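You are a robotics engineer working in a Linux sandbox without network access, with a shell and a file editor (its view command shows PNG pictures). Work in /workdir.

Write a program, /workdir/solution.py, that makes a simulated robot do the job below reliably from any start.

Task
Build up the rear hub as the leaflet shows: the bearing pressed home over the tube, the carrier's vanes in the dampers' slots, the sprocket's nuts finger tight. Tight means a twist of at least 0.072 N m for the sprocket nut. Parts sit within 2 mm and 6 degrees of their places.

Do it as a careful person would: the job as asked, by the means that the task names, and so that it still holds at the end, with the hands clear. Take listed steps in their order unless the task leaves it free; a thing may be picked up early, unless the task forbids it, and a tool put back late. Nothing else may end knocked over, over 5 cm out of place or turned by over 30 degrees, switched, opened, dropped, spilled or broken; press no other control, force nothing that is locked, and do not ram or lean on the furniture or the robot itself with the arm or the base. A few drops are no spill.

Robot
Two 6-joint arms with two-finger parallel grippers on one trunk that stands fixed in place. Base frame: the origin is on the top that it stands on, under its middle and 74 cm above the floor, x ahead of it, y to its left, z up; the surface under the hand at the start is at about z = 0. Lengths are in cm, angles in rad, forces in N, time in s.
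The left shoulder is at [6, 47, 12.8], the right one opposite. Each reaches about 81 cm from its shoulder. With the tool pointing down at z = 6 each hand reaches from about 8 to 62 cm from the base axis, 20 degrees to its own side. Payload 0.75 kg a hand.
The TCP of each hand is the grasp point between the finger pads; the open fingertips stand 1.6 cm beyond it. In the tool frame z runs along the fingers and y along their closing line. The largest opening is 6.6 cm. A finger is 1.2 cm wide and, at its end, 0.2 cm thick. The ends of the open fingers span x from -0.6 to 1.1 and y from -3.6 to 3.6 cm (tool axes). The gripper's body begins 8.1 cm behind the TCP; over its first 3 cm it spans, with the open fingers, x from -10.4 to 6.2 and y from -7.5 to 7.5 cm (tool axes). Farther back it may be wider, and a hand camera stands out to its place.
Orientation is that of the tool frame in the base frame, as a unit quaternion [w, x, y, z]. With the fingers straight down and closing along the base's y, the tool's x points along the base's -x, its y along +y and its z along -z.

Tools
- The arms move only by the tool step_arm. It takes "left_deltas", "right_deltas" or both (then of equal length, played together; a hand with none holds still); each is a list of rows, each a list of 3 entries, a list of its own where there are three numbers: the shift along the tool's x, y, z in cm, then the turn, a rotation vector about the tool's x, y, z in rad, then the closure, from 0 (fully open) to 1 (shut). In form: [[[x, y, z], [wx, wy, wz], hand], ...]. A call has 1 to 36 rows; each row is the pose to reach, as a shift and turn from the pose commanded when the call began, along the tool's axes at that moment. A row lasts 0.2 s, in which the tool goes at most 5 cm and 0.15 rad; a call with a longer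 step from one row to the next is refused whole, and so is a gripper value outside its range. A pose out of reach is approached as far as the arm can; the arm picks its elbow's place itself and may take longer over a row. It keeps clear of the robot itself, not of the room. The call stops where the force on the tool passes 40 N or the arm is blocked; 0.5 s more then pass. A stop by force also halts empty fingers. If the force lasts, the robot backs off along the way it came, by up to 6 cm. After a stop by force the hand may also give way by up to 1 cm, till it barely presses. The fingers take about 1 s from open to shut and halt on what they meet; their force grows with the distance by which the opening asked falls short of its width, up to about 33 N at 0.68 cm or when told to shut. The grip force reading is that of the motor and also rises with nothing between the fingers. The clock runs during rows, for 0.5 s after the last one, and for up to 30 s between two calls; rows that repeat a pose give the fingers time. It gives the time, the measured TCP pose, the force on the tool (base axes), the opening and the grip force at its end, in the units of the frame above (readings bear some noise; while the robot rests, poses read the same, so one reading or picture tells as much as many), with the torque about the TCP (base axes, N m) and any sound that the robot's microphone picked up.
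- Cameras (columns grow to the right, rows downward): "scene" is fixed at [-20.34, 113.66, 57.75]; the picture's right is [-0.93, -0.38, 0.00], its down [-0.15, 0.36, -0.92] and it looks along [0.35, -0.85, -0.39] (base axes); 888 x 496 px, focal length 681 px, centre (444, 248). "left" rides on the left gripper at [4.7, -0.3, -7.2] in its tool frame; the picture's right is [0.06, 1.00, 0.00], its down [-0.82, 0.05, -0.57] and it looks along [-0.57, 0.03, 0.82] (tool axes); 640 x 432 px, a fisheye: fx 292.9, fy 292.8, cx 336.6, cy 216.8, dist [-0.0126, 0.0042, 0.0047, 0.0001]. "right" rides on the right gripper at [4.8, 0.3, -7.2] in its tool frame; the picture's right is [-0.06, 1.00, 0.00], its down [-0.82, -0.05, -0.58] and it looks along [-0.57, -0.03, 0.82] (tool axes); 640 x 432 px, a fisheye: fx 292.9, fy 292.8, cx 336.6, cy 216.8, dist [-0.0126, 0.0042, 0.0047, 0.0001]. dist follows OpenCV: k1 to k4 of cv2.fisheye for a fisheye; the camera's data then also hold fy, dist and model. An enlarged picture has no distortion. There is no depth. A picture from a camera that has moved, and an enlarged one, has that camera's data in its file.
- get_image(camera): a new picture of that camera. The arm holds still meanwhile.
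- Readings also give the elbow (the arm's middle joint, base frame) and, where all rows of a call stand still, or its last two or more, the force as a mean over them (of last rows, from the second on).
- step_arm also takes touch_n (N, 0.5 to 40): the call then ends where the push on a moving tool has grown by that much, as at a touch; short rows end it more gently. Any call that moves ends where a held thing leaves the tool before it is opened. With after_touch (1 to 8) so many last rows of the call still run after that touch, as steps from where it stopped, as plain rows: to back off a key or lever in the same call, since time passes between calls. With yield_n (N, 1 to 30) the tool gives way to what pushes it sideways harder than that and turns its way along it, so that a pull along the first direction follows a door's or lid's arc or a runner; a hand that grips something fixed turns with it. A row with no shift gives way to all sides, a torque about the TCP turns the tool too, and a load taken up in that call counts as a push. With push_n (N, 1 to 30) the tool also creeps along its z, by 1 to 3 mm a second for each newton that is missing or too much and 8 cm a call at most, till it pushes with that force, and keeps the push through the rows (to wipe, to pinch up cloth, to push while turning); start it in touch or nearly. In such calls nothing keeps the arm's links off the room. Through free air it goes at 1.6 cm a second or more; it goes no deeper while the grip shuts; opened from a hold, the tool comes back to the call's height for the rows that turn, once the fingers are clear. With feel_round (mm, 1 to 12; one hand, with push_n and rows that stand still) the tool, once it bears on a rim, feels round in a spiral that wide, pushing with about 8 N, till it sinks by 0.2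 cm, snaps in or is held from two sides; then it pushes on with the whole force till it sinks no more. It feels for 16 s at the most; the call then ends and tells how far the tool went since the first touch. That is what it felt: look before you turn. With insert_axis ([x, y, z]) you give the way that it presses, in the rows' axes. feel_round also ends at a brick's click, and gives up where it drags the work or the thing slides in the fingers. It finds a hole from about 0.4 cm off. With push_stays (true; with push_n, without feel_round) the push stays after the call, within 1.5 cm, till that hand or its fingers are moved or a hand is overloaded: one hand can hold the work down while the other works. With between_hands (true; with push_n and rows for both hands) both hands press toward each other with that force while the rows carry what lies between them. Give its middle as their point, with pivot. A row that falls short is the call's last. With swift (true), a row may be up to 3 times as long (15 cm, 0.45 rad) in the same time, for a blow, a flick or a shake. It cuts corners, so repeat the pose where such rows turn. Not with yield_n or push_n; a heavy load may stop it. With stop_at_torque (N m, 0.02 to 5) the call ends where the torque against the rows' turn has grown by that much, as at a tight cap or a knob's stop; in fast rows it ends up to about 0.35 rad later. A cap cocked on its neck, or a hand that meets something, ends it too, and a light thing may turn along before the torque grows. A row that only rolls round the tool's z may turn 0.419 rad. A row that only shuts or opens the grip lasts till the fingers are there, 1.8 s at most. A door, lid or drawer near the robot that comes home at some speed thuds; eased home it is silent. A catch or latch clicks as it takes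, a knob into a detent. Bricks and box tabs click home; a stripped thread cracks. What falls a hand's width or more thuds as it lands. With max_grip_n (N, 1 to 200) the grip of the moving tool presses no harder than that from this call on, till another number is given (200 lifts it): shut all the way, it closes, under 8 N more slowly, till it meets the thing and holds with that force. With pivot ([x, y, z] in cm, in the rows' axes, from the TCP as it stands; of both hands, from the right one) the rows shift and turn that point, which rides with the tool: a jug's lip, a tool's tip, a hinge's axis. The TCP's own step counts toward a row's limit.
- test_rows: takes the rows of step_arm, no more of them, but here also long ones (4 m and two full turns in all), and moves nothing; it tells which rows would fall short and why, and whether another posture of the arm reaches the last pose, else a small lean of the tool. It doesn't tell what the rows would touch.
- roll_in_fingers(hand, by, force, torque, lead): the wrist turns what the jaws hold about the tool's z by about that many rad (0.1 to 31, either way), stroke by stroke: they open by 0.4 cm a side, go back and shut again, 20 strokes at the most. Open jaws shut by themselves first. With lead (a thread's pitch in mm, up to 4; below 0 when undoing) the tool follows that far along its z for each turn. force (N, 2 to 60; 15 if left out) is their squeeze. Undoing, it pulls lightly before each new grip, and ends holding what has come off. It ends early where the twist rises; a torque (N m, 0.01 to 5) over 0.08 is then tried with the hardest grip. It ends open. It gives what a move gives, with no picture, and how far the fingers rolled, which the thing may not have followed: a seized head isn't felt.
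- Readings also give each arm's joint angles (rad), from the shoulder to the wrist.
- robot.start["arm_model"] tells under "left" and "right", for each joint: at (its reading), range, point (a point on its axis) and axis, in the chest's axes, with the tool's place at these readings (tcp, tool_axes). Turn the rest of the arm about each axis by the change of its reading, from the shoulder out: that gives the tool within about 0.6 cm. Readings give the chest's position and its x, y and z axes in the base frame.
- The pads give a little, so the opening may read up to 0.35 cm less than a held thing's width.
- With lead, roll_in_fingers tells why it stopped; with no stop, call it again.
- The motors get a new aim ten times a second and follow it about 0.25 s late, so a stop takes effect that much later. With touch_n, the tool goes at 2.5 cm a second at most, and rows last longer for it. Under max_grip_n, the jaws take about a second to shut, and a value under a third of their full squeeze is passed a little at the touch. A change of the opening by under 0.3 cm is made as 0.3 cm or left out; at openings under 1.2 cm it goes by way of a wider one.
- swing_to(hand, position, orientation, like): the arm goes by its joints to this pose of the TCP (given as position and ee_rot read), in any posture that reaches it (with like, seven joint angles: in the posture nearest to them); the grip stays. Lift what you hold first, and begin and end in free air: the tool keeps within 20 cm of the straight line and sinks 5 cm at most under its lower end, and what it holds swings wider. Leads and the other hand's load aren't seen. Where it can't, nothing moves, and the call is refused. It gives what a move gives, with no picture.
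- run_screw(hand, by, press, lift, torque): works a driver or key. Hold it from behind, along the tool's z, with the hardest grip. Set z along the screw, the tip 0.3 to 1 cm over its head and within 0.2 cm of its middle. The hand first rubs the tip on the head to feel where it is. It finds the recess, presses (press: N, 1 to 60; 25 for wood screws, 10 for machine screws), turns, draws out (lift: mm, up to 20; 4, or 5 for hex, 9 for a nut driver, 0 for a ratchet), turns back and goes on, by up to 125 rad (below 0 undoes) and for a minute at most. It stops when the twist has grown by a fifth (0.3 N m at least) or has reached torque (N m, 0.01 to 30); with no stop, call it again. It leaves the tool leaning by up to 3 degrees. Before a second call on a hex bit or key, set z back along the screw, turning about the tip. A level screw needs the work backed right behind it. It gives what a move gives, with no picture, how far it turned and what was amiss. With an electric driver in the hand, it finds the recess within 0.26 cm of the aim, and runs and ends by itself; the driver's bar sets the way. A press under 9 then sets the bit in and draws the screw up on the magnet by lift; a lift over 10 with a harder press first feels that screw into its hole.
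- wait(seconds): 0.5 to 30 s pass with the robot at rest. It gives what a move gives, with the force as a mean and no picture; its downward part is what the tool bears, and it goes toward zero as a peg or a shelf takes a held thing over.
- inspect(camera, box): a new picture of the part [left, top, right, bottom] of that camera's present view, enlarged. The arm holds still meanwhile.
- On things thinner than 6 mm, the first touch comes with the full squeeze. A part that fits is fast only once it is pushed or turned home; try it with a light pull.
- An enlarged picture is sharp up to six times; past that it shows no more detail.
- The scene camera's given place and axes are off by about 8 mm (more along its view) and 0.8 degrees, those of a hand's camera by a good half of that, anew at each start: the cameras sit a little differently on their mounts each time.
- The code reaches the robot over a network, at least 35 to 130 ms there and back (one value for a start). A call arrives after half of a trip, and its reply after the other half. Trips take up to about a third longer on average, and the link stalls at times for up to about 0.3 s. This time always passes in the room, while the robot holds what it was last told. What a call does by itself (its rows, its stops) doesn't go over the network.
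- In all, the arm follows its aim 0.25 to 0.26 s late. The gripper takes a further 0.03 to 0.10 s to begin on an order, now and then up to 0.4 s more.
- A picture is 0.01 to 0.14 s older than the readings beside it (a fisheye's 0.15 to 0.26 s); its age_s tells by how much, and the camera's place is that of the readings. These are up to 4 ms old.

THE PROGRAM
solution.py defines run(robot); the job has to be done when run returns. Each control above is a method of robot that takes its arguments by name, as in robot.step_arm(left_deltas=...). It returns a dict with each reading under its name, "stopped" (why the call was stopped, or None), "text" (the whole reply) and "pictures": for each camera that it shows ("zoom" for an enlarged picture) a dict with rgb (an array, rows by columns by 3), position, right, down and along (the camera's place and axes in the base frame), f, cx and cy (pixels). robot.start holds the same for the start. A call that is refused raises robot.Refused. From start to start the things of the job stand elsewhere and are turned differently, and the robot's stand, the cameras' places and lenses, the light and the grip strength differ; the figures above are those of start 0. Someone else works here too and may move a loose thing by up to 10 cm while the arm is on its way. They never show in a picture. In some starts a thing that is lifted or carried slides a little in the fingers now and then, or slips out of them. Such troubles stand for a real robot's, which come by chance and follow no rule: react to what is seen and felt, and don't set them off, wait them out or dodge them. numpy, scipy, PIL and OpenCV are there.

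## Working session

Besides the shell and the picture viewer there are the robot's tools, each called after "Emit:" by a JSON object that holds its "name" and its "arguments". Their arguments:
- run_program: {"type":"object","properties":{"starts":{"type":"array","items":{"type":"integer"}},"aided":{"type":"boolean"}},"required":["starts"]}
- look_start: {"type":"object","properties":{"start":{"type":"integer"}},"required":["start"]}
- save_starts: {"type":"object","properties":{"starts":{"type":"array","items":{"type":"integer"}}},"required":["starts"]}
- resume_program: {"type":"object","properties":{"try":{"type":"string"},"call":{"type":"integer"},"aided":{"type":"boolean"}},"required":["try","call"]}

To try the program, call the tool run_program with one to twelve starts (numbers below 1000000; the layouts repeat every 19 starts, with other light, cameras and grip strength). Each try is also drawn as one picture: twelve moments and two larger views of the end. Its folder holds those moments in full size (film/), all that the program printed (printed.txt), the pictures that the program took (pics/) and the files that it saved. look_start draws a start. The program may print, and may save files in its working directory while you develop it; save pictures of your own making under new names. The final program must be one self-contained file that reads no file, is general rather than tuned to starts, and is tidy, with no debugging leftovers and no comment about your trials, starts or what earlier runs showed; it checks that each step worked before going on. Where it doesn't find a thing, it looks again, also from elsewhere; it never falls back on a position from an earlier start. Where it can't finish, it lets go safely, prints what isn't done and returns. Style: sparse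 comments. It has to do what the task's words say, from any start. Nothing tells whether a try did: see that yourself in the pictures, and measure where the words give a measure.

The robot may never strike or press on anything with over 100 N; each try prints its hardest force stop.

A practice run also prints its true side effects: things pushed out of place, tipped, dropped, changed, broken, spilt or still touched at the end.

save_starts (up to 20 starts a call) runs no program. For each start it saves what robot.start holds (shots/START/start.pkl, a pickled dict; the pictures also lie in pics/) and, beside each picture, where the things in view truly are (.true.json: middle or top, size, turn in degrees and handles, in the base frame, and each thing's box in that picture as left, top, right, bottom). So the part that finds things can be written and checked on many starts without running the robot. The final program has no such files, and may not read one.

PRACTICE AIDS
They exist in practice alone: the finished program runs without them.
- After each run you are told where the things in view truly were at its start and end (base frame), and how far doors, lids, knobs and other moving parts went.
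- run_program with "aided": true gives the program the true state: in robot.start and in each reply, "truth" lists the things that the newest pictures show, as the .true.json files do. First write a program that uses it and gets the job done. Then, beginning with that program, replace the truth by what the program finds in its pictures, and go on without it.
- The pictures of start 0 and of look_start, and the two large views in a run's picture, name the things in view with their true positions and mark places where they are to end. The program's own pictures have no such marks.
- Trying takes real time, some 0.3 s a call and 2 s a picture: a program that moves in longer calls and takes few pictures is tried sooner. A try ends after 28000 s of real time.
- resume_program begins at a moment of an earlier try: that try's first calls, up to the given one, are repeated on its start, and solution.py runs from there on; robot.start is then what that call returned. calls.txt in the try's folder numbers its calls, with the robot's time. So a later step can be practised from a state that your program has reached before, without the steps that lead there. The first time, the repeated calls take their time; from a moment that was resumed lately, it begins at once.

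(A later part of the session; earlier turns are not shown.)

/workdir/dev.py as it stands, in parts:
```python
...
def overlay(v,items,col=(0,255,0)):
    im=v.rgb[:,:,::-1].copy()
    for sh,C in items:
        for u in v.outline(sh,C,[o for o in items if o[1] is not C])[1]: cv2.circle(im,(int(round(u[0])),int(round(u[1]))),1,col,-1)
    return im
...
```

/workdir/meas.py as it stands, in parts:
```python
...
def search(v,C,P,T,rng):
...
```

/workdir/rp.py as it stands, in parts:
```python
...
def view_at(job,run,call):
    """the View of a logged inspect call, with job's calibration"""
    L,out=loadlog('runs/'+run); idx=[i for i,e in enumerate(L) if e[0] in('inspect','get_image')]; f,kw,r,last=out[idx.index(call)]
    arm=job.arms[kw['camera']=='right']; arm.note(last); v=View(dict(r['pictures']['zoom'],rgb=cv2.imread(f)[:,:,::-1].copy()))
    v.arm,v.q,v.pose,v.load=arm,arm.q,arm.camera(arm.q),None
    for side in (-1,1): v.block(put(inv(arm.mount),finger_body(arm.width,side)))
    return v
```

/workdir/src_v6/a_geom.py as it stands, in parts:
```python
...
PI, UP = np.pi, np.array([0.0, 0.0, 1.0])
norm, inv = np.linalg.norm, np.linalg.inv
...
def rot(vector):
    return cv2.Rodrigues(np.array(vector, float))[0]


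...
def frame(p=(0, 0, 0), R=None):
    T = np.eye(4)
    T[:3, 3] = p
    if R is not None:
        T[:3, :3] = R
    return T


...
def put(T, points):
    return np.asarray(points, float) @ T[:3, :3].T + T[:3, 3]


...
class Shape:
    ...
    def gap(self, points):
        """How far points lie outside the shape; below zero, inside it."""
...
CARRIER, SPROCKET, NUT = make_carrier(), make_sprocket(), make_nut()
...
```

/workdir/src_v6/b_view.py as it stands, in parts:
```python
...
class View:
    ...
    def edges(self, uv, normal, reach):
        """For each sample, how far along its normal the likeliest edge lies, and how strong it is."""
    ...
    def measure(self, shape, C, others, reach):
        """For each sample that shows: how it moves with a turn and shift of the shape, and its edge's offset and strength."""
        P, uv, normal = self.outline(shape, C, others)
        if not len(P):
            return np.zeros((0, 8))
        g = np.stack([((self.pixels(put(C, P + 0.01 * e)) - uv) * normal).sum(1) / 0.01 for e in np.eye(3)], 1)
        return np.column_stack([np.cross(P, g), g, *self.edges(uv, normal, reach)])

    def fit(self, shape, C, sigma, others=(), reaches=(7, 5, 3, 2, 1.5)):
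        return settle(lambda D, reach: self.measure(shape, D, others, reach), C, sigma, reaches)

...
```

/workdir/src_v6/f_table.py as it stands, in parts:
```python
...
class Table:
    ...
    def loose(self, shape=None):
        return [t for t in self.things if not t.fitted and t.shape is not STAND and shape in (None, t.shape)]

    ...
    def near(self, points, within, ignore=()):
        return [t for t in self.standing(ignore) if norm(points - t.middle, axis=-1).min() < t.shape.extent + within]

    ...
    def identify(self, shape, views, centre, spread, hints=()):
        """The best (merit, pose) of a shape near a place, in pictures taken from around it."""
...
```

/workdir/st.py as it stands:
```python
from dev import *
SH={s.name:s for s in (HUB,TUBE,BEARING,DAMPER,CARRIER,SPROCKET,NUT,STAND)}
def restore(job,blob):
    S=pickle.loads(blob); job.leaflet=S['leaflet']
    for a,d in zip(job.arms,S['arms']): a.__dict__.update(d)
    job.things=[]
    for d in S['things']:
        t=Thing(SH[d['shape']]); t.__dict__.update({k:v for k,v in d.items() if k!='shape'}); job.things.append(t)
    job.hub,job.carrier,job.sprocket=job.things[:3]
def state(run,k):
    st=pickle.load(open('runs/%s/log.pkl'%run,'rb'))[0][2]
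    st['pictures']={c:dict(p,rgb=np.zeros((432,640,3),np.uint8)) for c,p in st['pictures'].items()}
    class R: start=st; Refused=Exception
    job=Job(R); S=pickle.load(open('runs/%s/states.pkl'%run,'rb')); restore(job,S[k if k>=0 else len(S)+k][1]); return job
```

View /workdir/tmp/o.png

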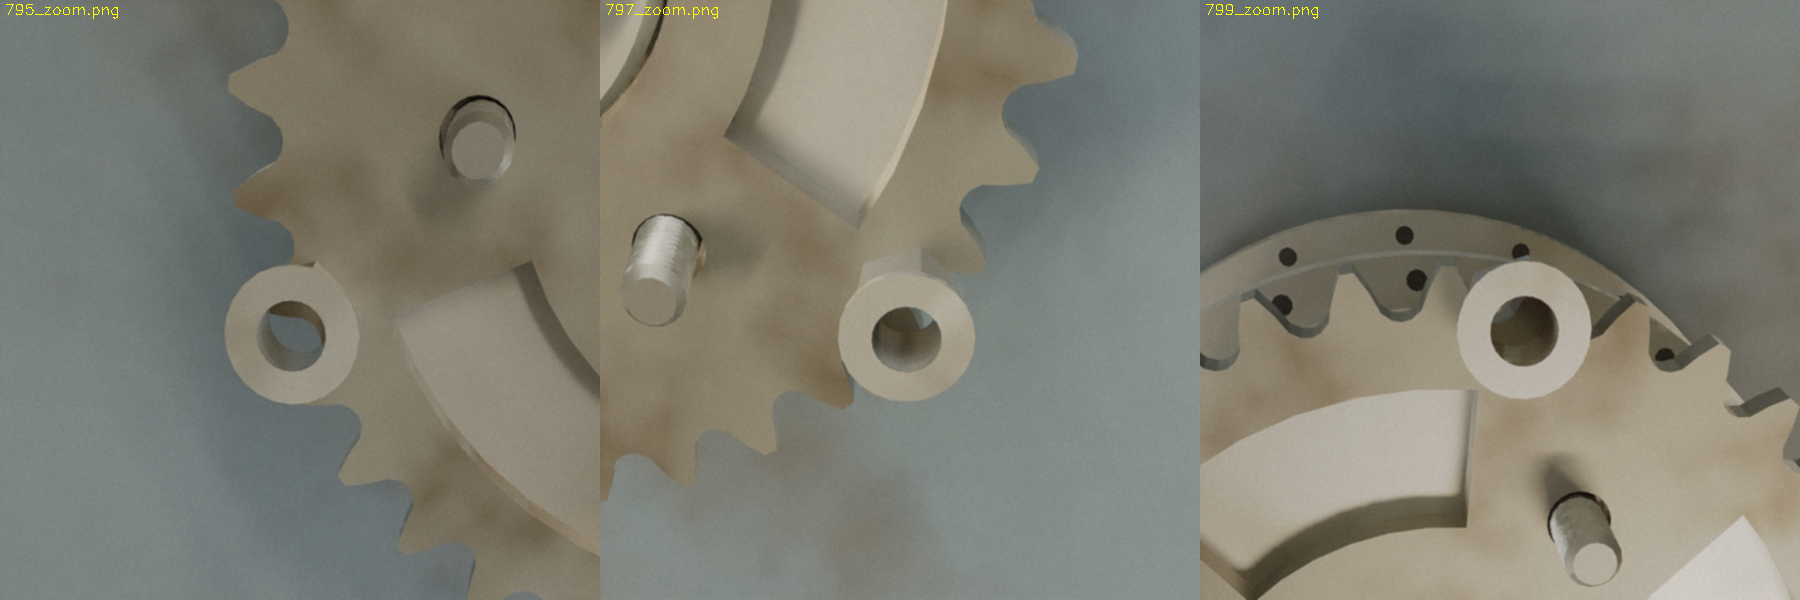

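```bash
cd /workdir && cat > d1.py <<'EOF'
from st import *
from rp import view_at
run='036_start252'; job=state(run,13)
vs=[view_at(job,run,c) for c in (743,745,747)]
pose=frame((30.97,-1.6,9.53),rot((0,0,np.radians(-163.3)))@rot((PI,0,0)))
for t in job.loose(): t.known=False
m,pose=job.identify(NUT,vs,put(pose,NUT.middle),0.6,[pose]); print(m,pose[:3,3],NUT.detail)
ims=[]
for v in vs:
    own=[(t.shape,inv(v.pose)@t.pose) for t in job.near(pose[:3,3],6)]
    mm=v.fit(NUT,inv(v.pose)@pose,(0.01,)*3+(0.08,)*3,own,(3,2,1.5)); rows=v.measure(NUT,mm.pose,own,1.5)
    print(mm.score,mm.samples,rows[:,7].mean(),np.abs(rows[:,6]).mean())
    im=overlay(v,[(NUT,mm.pose)]); im[v.free==0]//=2; ims.append(im[160:500,130:540].repeat(2,0).repeat(2,1))
pts=put(pose,NUT.edges[:,:3]); print('room',np.minimum(job.gap(pts),pts[:,2]).min())
cv2.imwrite('tmp/o.png',np.hstack(ims))
EOF
python3 d1.py
```

```text
0.12944441590616423 [30.976 -1.596  9.533] 156
0.4237809512991995 97 0.848250100753971 1.2450163816533906
0.39247157834330204 91 0.7687724967906763 1.158798118909964
0.434406486292885 96 0.8562642210551227 1.313079700177089
room 0.15587634432773562
```

View /workdir/tmp/o.png

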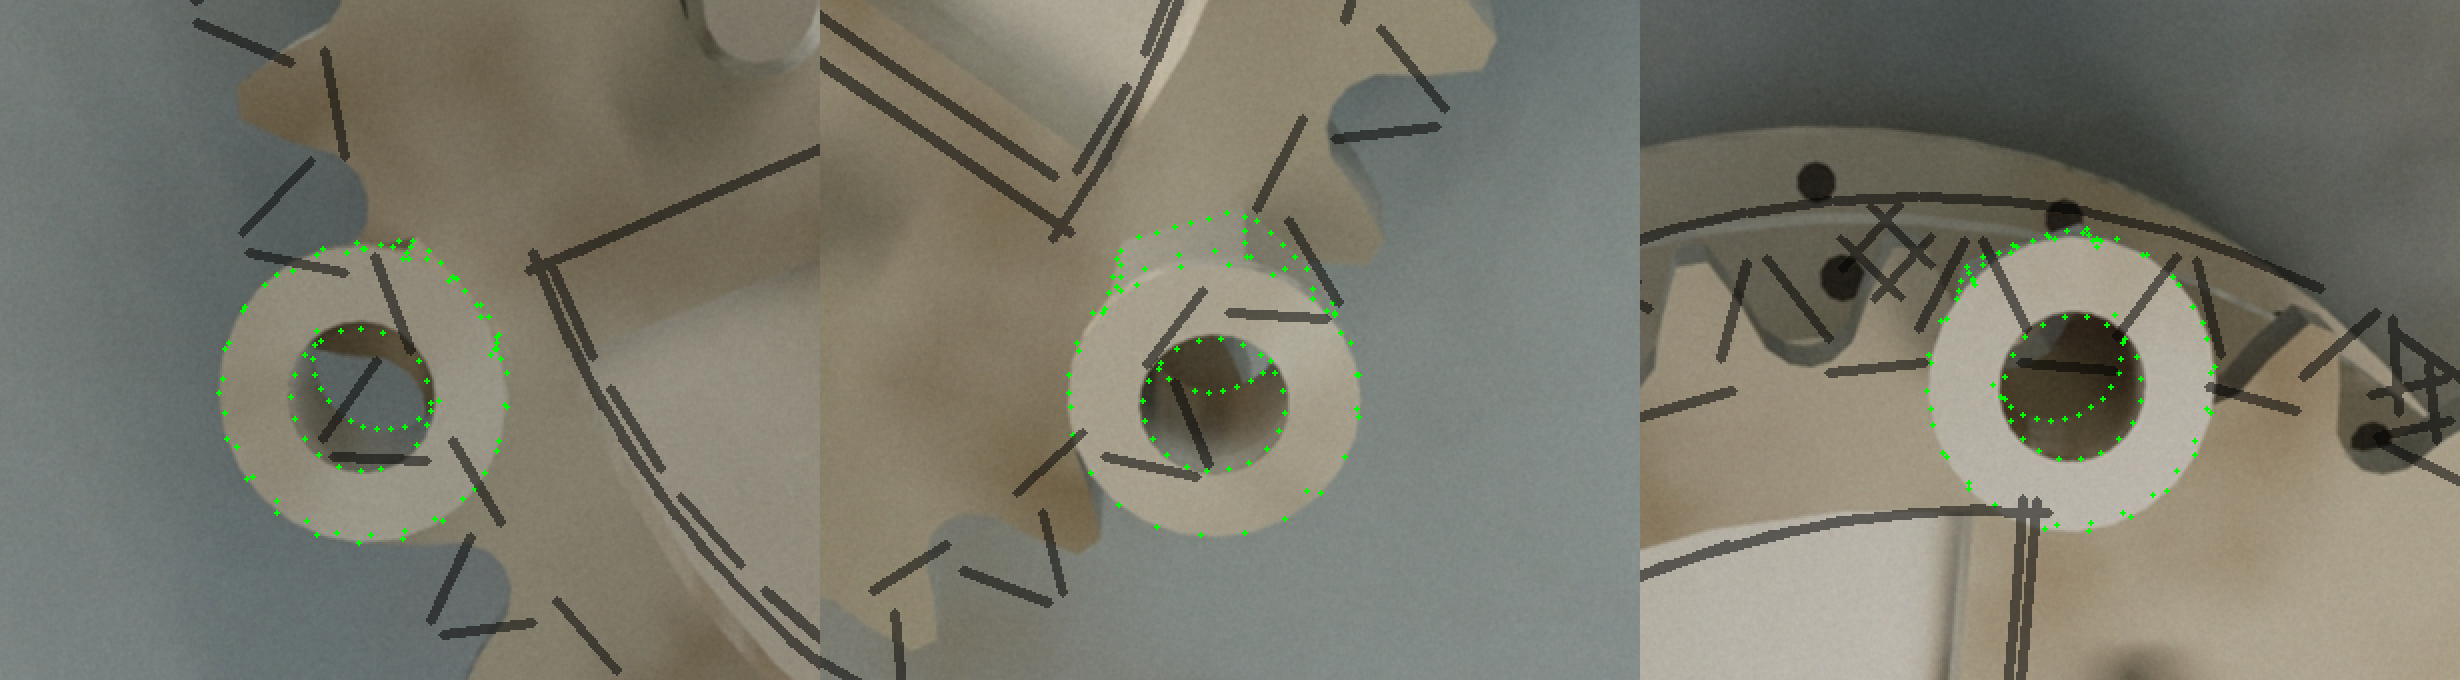

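```bash
cd /workdir && cat > d2.py <<'EOF'
import re,glob
for f in sorted(glob.glob('runs/03[1-9]_*/trace.txt')):
    L=[l for l in open(f) if ' identify ' in l]; out=[]
    for k,l in enumerate(L):
        m=re.search(r'identify (\w+) (\d) \[.*\] (\S+) -> (\S+) .*tilt (\S+)\)\', \'(?:true d\((\S+) (\S+)\) z\[(\S+), (\S+)\].*tilt (\d+))?',l)
        if not m: continue
        ok=m[6] is not None and abs(float(m[6]))+abs(float(m[7]))<1.6
        s='%s%s'%(m[4],'' if ok else '*')
        if m[3]=='12.0': out.append('%s:%s %s'%(l.split()[0],m[1][:4],s))
        elif out: out[-1]+='/'+s+('(t%s)'%m[10] if ok and int(m[10])>5 else '')
    if out and '252' not in f: print(f[5:17],' | '.join(out))
EOF
python3 d2.py
```

```text
031_start229 140:tube 0.42/0.49 | 254:damp 0.35/0.34(t14)
031_start230 401:damp 0.36/0.29
031_start232 210:tube 0.36/0.48 | 421:damp 0.48/0.31
031_start233 212:tube 0.31/0.31 | 327:damp 0.50/0.40 | 356:damp 0.52/0.36 | 516:spro 0.40/0.45 | 813:nut 0.21*/-0.00* | 828:nut 0.40/0.47
034_start228 117:bear 0.58/0.49 | 228:damp 0.49/0.34
034_start238 180:bear 0.32/0.42(t18)
034_start239 298:damp 0.35/0.23
034_start240 744:nut 0.41/0.41
034_start243 182:bear 0.34/0.48(t24)
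034_start244 273:damp 0.38/0.27
034_start245 227:damp 0.36/0.33
035_start229 396:nut 0.36/0.43
035_start231 596:nut 0.34/0.45
035_start233 340:damp 0.40/0.28(t15) | 636:nut 0.41/0.44
035_start238 242:damp 0.39/0.33(t16) | 401:damp 0.35/0.24(t14)
035_start242 133:bear 0.52/0.46
035_start243 295:damp 0.33/0.24(t16)
036_start247 153:tube 0.51/0.66 | 180:tube 0.52/0.66 | 392:carr 0.51/0.52 | 456:spro 0.63/0.61 | 689:nut 0.35/0.21(t103) | 724:nut 0.49/0.46
036_start249 167:bear 0.57/0.49 | 247:damp 0.38/0.31 | 365:carr 0.53/0.52 | 396:carr 0.53/0.53 | 450:spro 0.57/0.60(t9) | 480:spro 0.57/0.61(t11) | 531:spro 0.62/0.59 | 555:spro 0.60/0.60
036_start251 308:damp 0.49/0.40 | 600:nut 0.40/0.43 | 703:nut 0.37/0.44
036_start253 387:spro 0.39/0.47 | 670:nut 0.43/0.23(t103) | 701:nut 0.41/0.23(t90) | 736:nut 0.54/0.49 | 768:nut 0.54/0.48
036_start254 136:tube 0.32/0.43 | 171:bear 0.33/0.47 | 280:damp 0.39/0.31 | 538:nut 0.32/0.27(t90) | 575:nut 0.41/0.44
036_start255 135:tube 0.49/0.61 | 305:damp 0.36/0.34(t16) | 456:spro 0.56/0.60 | 529:nut 0.50/0.45 | 653:nut 0.35/0.37(t26)
036_start256 321:spro 0.13*/-0.02* | 371:spro 0.51/0.57 | 419:spro 0.07* | 463:spro -0.05* | 469:spro -0.09* | 475:spro 0.59/0.58
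036_start258 174:tube 0.23/0.13 | 225:tube 0.18*/-0.12* | 237:tube 0.34/0.50 | 272:bear 0.33/0.43(t11) | 295:bear 0.35/0.44(t10) | 318:bear 0.34/0.42(t9) | 342:bear 0.31/0.45 | 411:damp 0.54/0.37 | 525:damp 0.34/0.32 | 561:carr 0.32/0.39 | 619:nut 0.41/0.45 | 721:nut 0.42/0.46
036_start259 134:nut 0.45/0.44 | 209:bear 0.59/0.48 | 373:damp 0.51/0.26(t90) | 414:damp 0.51/0.44 | 486:carr 0.36/0.40 | 527:spro 0.36/0.42
036_start260 128:bear 0.54/0.49 | 301:carr 0.52/0.51
036_start261 113:tube 0.45/0.59 | 316:carr 0.50/0.50 | 344:carr 0.50/0.51
```

```bash
cd /workdir && ls && wc -l src/*.py && cat mk.sh
```

```text
__pycache__
c1.py
c2.py
c3.py
c4.py
c5.py
cs.py
cs2.py
d1.py
d2.py
dd.py
dev.py
devrobot.py
drops.py
ev.py
f1.py
f2.py
f3.py
f4.py
f5.py
f6.py
f7.py
gt.py
gt240.pkl
gt241.pkl
gt242.pkl
gt243.pkl
gt244.pkl
gt245.pkl
gt246.pkl
gt248.pkl
gt250.pkl
gt257.pkl
gv.py
hp.py
lay.py
lg.py
loc.py
lv.py
m1.py
m2.py
m3.py
meas.py
mem.py
mk.sh
mont.py
pic.py
pics
pl.py
rp.py
runs
s1.py
s2.py
s3.py
s4.py
s5.py
s6.py
s7.py
shots
sl.py
sl1.pkl
sl2.pkl
sl3.py
sl4.py
sl5.py
sl6.py
sl7.py
sm.sh
solution.py
src
src_old
src_v2
src_v3
src_v4
src_v5
src_v6
st.py
start0
sub.py
sv.py
t1.py
t2.py
t3.py
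t4.py
t5.py
tmp
vt.py
x1.py
x10.py
x11.py
x12.py
x2.py
x2a.py
x3.py
x4.py
x4a.py
x5.py
x6.py
x7.py
x8.py
x9.py
xdev.py
xdrop.py
xlib.py
xres.py
   350 src/a_geom.py
   205 src/b_view.py
    77 src/c_kin.py
   243 src/d_arm.py
    37 src/e_cal.py
   294 src/f_table.py
    72 src/g_grips.py
   329 src/h_bench.py
   406 src/i_job.py
  2013 total
#!/bin/bash
# mk.sh extra...  builds solution.py from src + extras
cd /workdir; cat src/[a-y]_*.py "$@" > solution.py; python3 -m py_compile solution.py
```

```bash
cd /workdir && cat src/f_table.py
```

```text
# ---------------------------------------------------------------- what stands where

class Fit:
    """Where a part goes, in the frame of the part it goes on. Heights over its seat: where it is lined up,
    the highest at which it counts as having gone in, and the lowest to which it is taken before letting go."""

    def __init__(self, base, places, entry, inside, lowest):
        self.base, self.places, self.entry, self.inside, self.lowest = base, places, entry, inside, lowest


FITS = {
    TUBE: Fit(HUB, turned(upright(z=1.05), 16), 5.1, 3.2, 2.3),
    BEARING: Fit(HUB, turned(upright(z=SEAT), 16), 1.4, 1.08, 0.6),
    DAMPER: Fit(HUB, [T @ upright(DAMPER_AXIS, 0, POCKET) for T in turned(frame(), 4)], 2.65, 1.25, 0.8),
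    CARRIER: Fit(HUB, turned(upright(z=CARRIER_SEAT), 4), 1.9, 1.45, 0.1),
    SPROCKET: Fit(CARRIER, turned(upright(z=PLATE), 4), 2.4, 1.3, 0.8),
    NUT: Fit(CARRIER, [T for xy in STUDS for T in turned(upright(*xy, PLATE + 0.6 + NUT_TRAVEL), 12)], 0.95, 0.35, -0.1),
}


def overturned(shape, pose):
    return pose @ frame((0, 0, shape.height), rot((PI, 0, 0)))


class Thing:
    """A part. Unless it is `askew` it stands upright at the height `rest`; once `dropped` it may lie any way."""

    def __init__(self, shape, rest=0.0, pose=None):
        self.shape, self.rest, self.pose = shape, rest, pose
        self.known, self.fitted = pose is not None, shape is HUB
        self.askew = self.dropped = self.tight = False

    @property
    def middle(self):
        return put(self.pose, self.shape.middle)

    @property
    def xy(self):
        return self.middle[:2]

    @property
    def points(self):
        return put(self.pose, self.shape.edges[:, :3])

    @property
    def top(self):
        return self.points[:, 2].max() if self.askew else self.rest + self.shape.height

    def bounds(self, margin=0.0):
        hull = drum(self.shape.radius + margin, self.shape.height + 2 * margin * self.askew) - UP * margin * self.askew
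        hull[:, :2] = hull[:, :2].clip(-self.shape.box - margin, self.shape.box + margin)
        return put(self.pose, hull)

    def gap(self, points):
        return self.shape.gap(put(inv(self.pose), points))

    def seated(self, pose, seat):
        d, extent = offset(seat, pose), self.shape.extent
        return (norm(d[3:5]) < 0.45 and d[5] < 0.6 and norm(d[:2]) < min(0.15, 0.6 / extent)
                and (abs(d[2]) * extent < 0.6 or not self.shape.fold))

    def seat(self, base, place):
        self.pose, self.rest = base.pose @ place, base.rest + place[2, 3]
        self.known = self.fitted = True
        self.askew = self.dropped = False

    def lose(self, pose):
        self.pose, self.rest, self.dropped = pose, 0.0, True
        self.known = self.fitted = self.askew = False


class Table:
    """The things on the table, and finding them in pictures."""

    def __init__(self, arms):
        self.arms, self.leaflet, self.doubted = arms, None, []
        self.hub, self.carrier, self.sprocket = Thing(HUB), Thing(CARRIER), Thing(SPROCKET, STAND.height)
        self.things = [self.hub, self.carrier, self.sprocket]
        self.things += [Thing(shape) for shape in [TUBE, BEARING] + [DAMPER, NUT] * 4]

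    @property
    def crown(self):
        """The uppermost large part of the assembly."""
        return [t for t in (self.hub, self.carrier, self.sprocket) if t.fitted][-1]

    @property
    def stack(self):
        return [t for t in self.things if t.fitted]

    def loose(self, shape=None):
        return [t for t in self.things if not t.fitted and t.shape is not STAND and shape in (None, t.shape)]

    def standing(self, ignore=()):
        return [t for t in self.things if t.known and t not in ignore and all(t is not arm.load for arm in self.arms)]

    def seats(self, shape):
        """The places that are still free for a part of this shape."""
        base = self.hub if FITS[shape].base is HUB else self.carrier
        taken = [t for t in self.things if t.fitted and t.shape is shape]
        return base, [P for P in FITS[shape].places if all(apart(base.pose @ P, t.pose) > 2 for t in taken)]

    def place(self, thing, pose):
        """Notes where a thing is; what is fitted together moves together."""
        if thing.pose is not None and thing.fitted:
            turn = wrap(heading(pose) - heading(thing.pose), 2 * PI / thing.shape.fold)
            change = upright(*pose[:3, 3], heading(thing.pose) + turn) @ inv(thing.pose)
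            for part in self.stack:
                part.pose, part.known = change @ part.pose, True
        else:
            thing.pose, thing.known = pose, True

    def miss(self, thing):
        self.doubted.append((thing.shape, thing.pose))
        if thing.askew:
            thing.lose(thing.pose)
        for part in self.things:
            if part is thing or part.fitted and thing.fitted:
                part.known = False

    def off_fixtures(self, P, margin=1.5):
        """Whether these points keep off the leaflet, the robot's post and the arms' feet."""
        if self.leaflet is not None:
            x, y, z = put(inv(self.leaflet), P).T
            if ((x > 0.56 * z - 9.9 - margin) & (x < 10 + margin) & (abs(y) < 21 + margin) & (z < 26.5 + margin)).any():
                return False
        if (norm(P[:, :2], axis=1) < np.where(P[:, 2] < 8, 5.5, 3.5)).any():
            return False
        low = P[P[:, 2] < 18, :2]
        return not any((norm(low - arm.links.shoulder[:2], axis=1) < 8).any() for arm in self.arms)

    def near(self, points, within, ignore=()):
        return [t for t in self.standing(ignore) if norm(points - t.middle, axis=-1).min() < t.shape.extent + within]

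    def gap(self, points, ignore=(), most=1.2):
        """How far each of these points lies from the nearest thing."""
        return np.min([np.full(len(points), most)] + [t.gap(points) for t in self.near(points, most, ignore)], 0)

    def candidates(self, shape, rest, view, rough=False):
        """Matches of a shape wherever the picture shows something, best first."""
        step = 12 if shape.radius > 5 else 8 if shape.radius > 1 else 6
        sigma = (0.05, 0.05, 0.3, 2, 2, 1.5) if rough else (0.008, 0.008, 0.3 if shape.fold else 0.01, 1, 1, 0.2)
        reaches = (10, 7, 5, 3, 2, 1.5) if shape.radius > 5 else (4, 3, 2, 1.5)
        matches = []
        for x, y in view.clues(rest + shape.level, step, 300 if shape.radius > 5 else 25):
            if -8 < x < 72:
                C = inv(view.pose) @ upright(x, y, rest)
                starts = view.seek(shape, C, 0.55 * step, shape.turns, count=1 if shape.radius > 5 else 2)
                matches += [view.fit(shape, D, sigma, reaches=reaches) for D in starts]
        return sorted((m for m in matches if m.score > 0.5 and m.samples > 0.2 * shape.detail), key=lambda m: -m.score)

    def large_sightings(self, views):
        """Finds hub, carrier and sprocket in pictures from cameras that aren't calibrated yet."""
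        sightings = []
        for thing in (self.hub, self.carrier, self.sprocket):
            found = [(view, m) for view in views for m in self.candidates(thing.shape, thing.rest, view, rough=True)[:1]]
            view, best = max(found, key=lambda entry: entry[1].score, default=(None, None))
            if best and best.score > 0.6:
                thing.pose, thing.known = levelled(view.pose @ best.pose, thing.rest), True
                sightings += [(v, thing, m) for v, m in found if apart(v.pose @ m.pose, thing.pose) < 9]
        return sightings

    def find_stand(self, views):
        """Finds which way the stand's rails run, from what shows of it through the sprocket."""
        def shows(pose):
            matches = [view.fit(STAND, C @ pose, (0.005,) * 3 + (0.15,) * 3, [(SPROCKET, C @ self.sprocket.pose)], (4, 3, 2))
                       for view in views for C in [inv(view.arm.camera(view.q))]]
            return sum(m.score * m.samples for m in matches)
        self.things.append(Thing(STAND, 0.0, max(turned(at_height(self.sprocket.pose, 0), 4)[:2], key=shows)))

    def find_leaflet(self, views):
        finds = []
        for view in views:
            view.pose = view.arm.camera(view.q)
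            for x in range(44, 81, 6):
                for y in range(-30, 31, 6):
                    C = inv(view.pose) @ upright(x, y)
                    match = view.fit(LEAFLET, C, (0.006, 0.006, 0.1, 5, 5, 0.3), reaches=(30, 20, 14, 9, 6, 4, 2, 1.5))
                    finds.append((match.score * min(1, match.samples / 120), levelled(view.pose @ match.pose, 0)))
        score, pose = max(finds, key=lambda find: find[0])
        if score > 0.45:
            self.leaflet = pose

    def mask_known(self, view):
        """Masks all that is accounted for; a thing whose place shows bare table counts as missing."""
        C = inv(view.pose)
        solids = [drum(5.5, 7), drum(3, 20)] + [drum(7.5, 3, arm.links.shoulder[:2]) for arm in self.arms]
        if self.leaflet is not None:
            corners = ((-10.3, 0), (10.3, 0), (-3, 13), (5.2, 26.8))
            solids.append(put(self.leaflet, [(x, y, z) for y in np.linspace(-21.7, 21.7, 9) for x, z in corners]))
        for solid in solids:
            view.block(put(C, solid))
        if view.load:
            shape, D = view.load
            view.block(put(D, drum(shape.radius + 0.3, shape.height)))
        for thing in self.standing():
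            outline = put(C, thing.bounds(0.5))
            if not thing.fitted and view.shows(view.pixels(outline)).all() and view.marks(outline) < 5:
                self.miss(thing)
        for thing in self.standing():
            view.block(put(C, thing.bounds(0.4)))

    def take_stock(self, views):
        """Looks for every missing thing among what the pictures show and isn't accounted for."""
        for view in views:
            view.pose = view.arm.camera(view.q)
            self.mask_known(view)
        for group in ((HUB, CARRIER, SPROCKET), (DAMPER, BEARING, TUBE, NUT)):
            missing = [t for t in [self.crown] + self.loose() if not (t.known or t.dropped) and t.shape in group]
            wanted = {(t.shape, rest) for t in missing for rest in ([t.rest] if t.fitted else [t.rest, 0.0])}
            finds = [(self.merit(view, shape, match), shape, rest, view, match) for shape, rest in wanted
                     for view in views for match in self.candidates(shape, rest, view)]
            for merit, shape, rest, view, match in sorted(finds, key=lambda find: -find[0]):
                thing = next((t for t in missing if t.shape is shape and not t.known), None)
                if thing and merit > 0.55 and len(view.outline(shape, match.pose)[0]) > 0.7 * match.samples:
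                    thing.rest = rest
                    self.place(thing, levelled(view.pose @ match.pose, rest))
                    for other in views:
                        other.block(put(inv(other.pose), thing.bounds(0.3)))

    def merit(self, view, shape, match):
        """A match counts for less if little of it shows, if it is part of something larger, or if it misled before."""
        C, pose = match.pose, view.pose @ match.pose
        shown = match.samples / len(view.unhidden(shape, C, shape.samples(inv(C)[:3, 3]), ()))
        inner, outer = (view.marks(put(C, drum(shape.radius + r, shape.height))) + 1 for r in (0.5, 1.8))
        alone = min(1, inner / outer + 0.3) if shape.radius < 5 else 1
        doubts = sum(other is shape and apart(pose, T) < 1.5 for other, T in self.doubted)
        return match.score * min(1, shown + 0.15) ** (0.5 if shape.radius > 5 else 1) * alone * 0.88 ** doubts

    def guesses(self, shape, views, centre, spread):
        """Rough poses of a shape that lies any way on the table or on other things, likeliest first."""
        steps = np.arange(-spread, spread, shape.grain)
        heights = steps + centre[2]
        heights = heights[(heights > min(shape.radius, shape.height / 2) - 0.3) & (heights < 11 + shape.extent)]
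        spots = np.stack(np.meshgrid(steps + centre[0], steps + centre[1], heights), -1).reshape(-1, 3)
        spots = spots[sum(view.busy(spots, 0.7 * shape.extent + 0.2) for view in views) >= 2]
        if not len(spots):
            return []
        room = np.minimum(self.gap(spots, most=shape.extent + 0.3), spots[:, 2])
        spots = spots[(room > -0.45) & (room < shape.extent + 0.3)]
        tiles, found = ((spots - centre + spread) // max(4, 1.8 * shape.extent)) @ (1, 100, 10000), []
        for some in (spots[tiles == tile] for tile in np.unique(tiles)):
            votes = views[0].votes(shape, some)
            for view in views[1:]:
                votes += view.votes(shape, some)
            for _ in range(10):
                i, j = np.unravel_index(votes.argmax(), votes.shape)
                found.append((votes[i, j], frame(some[j], shape.attitudes[i]) @ frame(-shape.middle)))
                alike = (shape.attitudes * shape.attitudes[i]).sum((1, 2)) > 2.88
                votes[np.ix_(alike, norm(some - some[j], axis=1) < 3 * shape.grain)] = -1
        return [pose for _, pose in sorted(found, key=lambda find: -find[0])[:60]]

    def judge(self, shape, views, pose):
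        """Fits a shape to several pictures at once; returns how well it shows and rests there, and its pose."""
        others = [[(t.shape, inv(view.pose) @ t.pose) for t in self.near(pose[:3, 3], shape.extent + 5)] for view in views]
        grain = shape.grain * views[0].f[0] / norm(views[0].pose[:3, 3] - pose[:3, 3])

        def measure(T, reach):
            return np.vstack([view.measure(shape, inv(view.pose) @ T, own, reach) for view, own in zip(views, others)])
        sigma = (0.15, 0.15, 0.15 if shape.fold else 0.01, 0.5, 0.5, 0.5)
        pose = settle(measure, pose, sigma, np.geomspace(min(max(1.3 * grain, 6), 20), 3, 6)).pose
        matches = [view.fit(shape, inv(view.pose) @ pose, (0.01,) * 3 + (0.08,) * 3, own, (3, 2, 1.5))
                   for view, own in zip(views, others)]
        seen = sum(m.samples for m in matches) + 1
        points = put(pose, shape.edges[:, :3])
        room = np.minimum(self.gap(points), points[:, 2]).min()
        score = sum(m.score * m.samples for m in matches) / seen
        return (score - 0.25) * (seen / len(views) / shape.detail) ** 0.5 - 0.5 * max(abs(room) - 0.3, 0), pose

    def identify(self, shape, views, centre, spread, hints=()):
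        """The best (merit, pose) of a shape near a place, in pictures taken from around it."""
        for view in views:
            around = [(t.shape, inv(view.pose) @ t.pose) for t in self.near(centre, spread + shape.extent + 3)]
            for other, C in around:
                covers = [entry for entry in around if entry[1] is not C]
                match = view.fit(other, C, (0.003,) * 3 + (0.1,) * 3, covers, (3, 2, 1.5))
                view.rule_out(other, match.pose if match.score > 0.3 else C, covers)
        poses = [*hints, *self.guesses(shape, views, centre, spread)]
        return max((self.judge(shape, views, pose) for pose in poses), key=lambda find: find[0], default=(0, None))

    def note_find(self, thing, pose):
        """Notes whether a part that has turned up is in a seat, stands on the table, or lies askew."""
        shape, (base, places) = thing.shape, self.seats(thing.shape)
        if shape.reversible and pose[2, 2] < 0:
            pose = overturned(shape, pose)
        thing.pose, thing.rest, thing.askew, thing.known, thing.dropped = pose, 0.0, True, True, False
        seats = [place for place in places if base.fitted and thing.seated(pose, base.pose @ place)]
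        if seats:
            thing.seat(base, seats[0])
        elif tilt(pose) * shape.extent < 0.25 and pose[2, 3] < 0.35:
            thing.pose, thing.askew = levelled(pose, 0), False
        else:
            thing.pose = raised(pose, -min(thing.points[:, 2].min(), 0.35) * (thing.points[:, 2].min() < 0.35))
```

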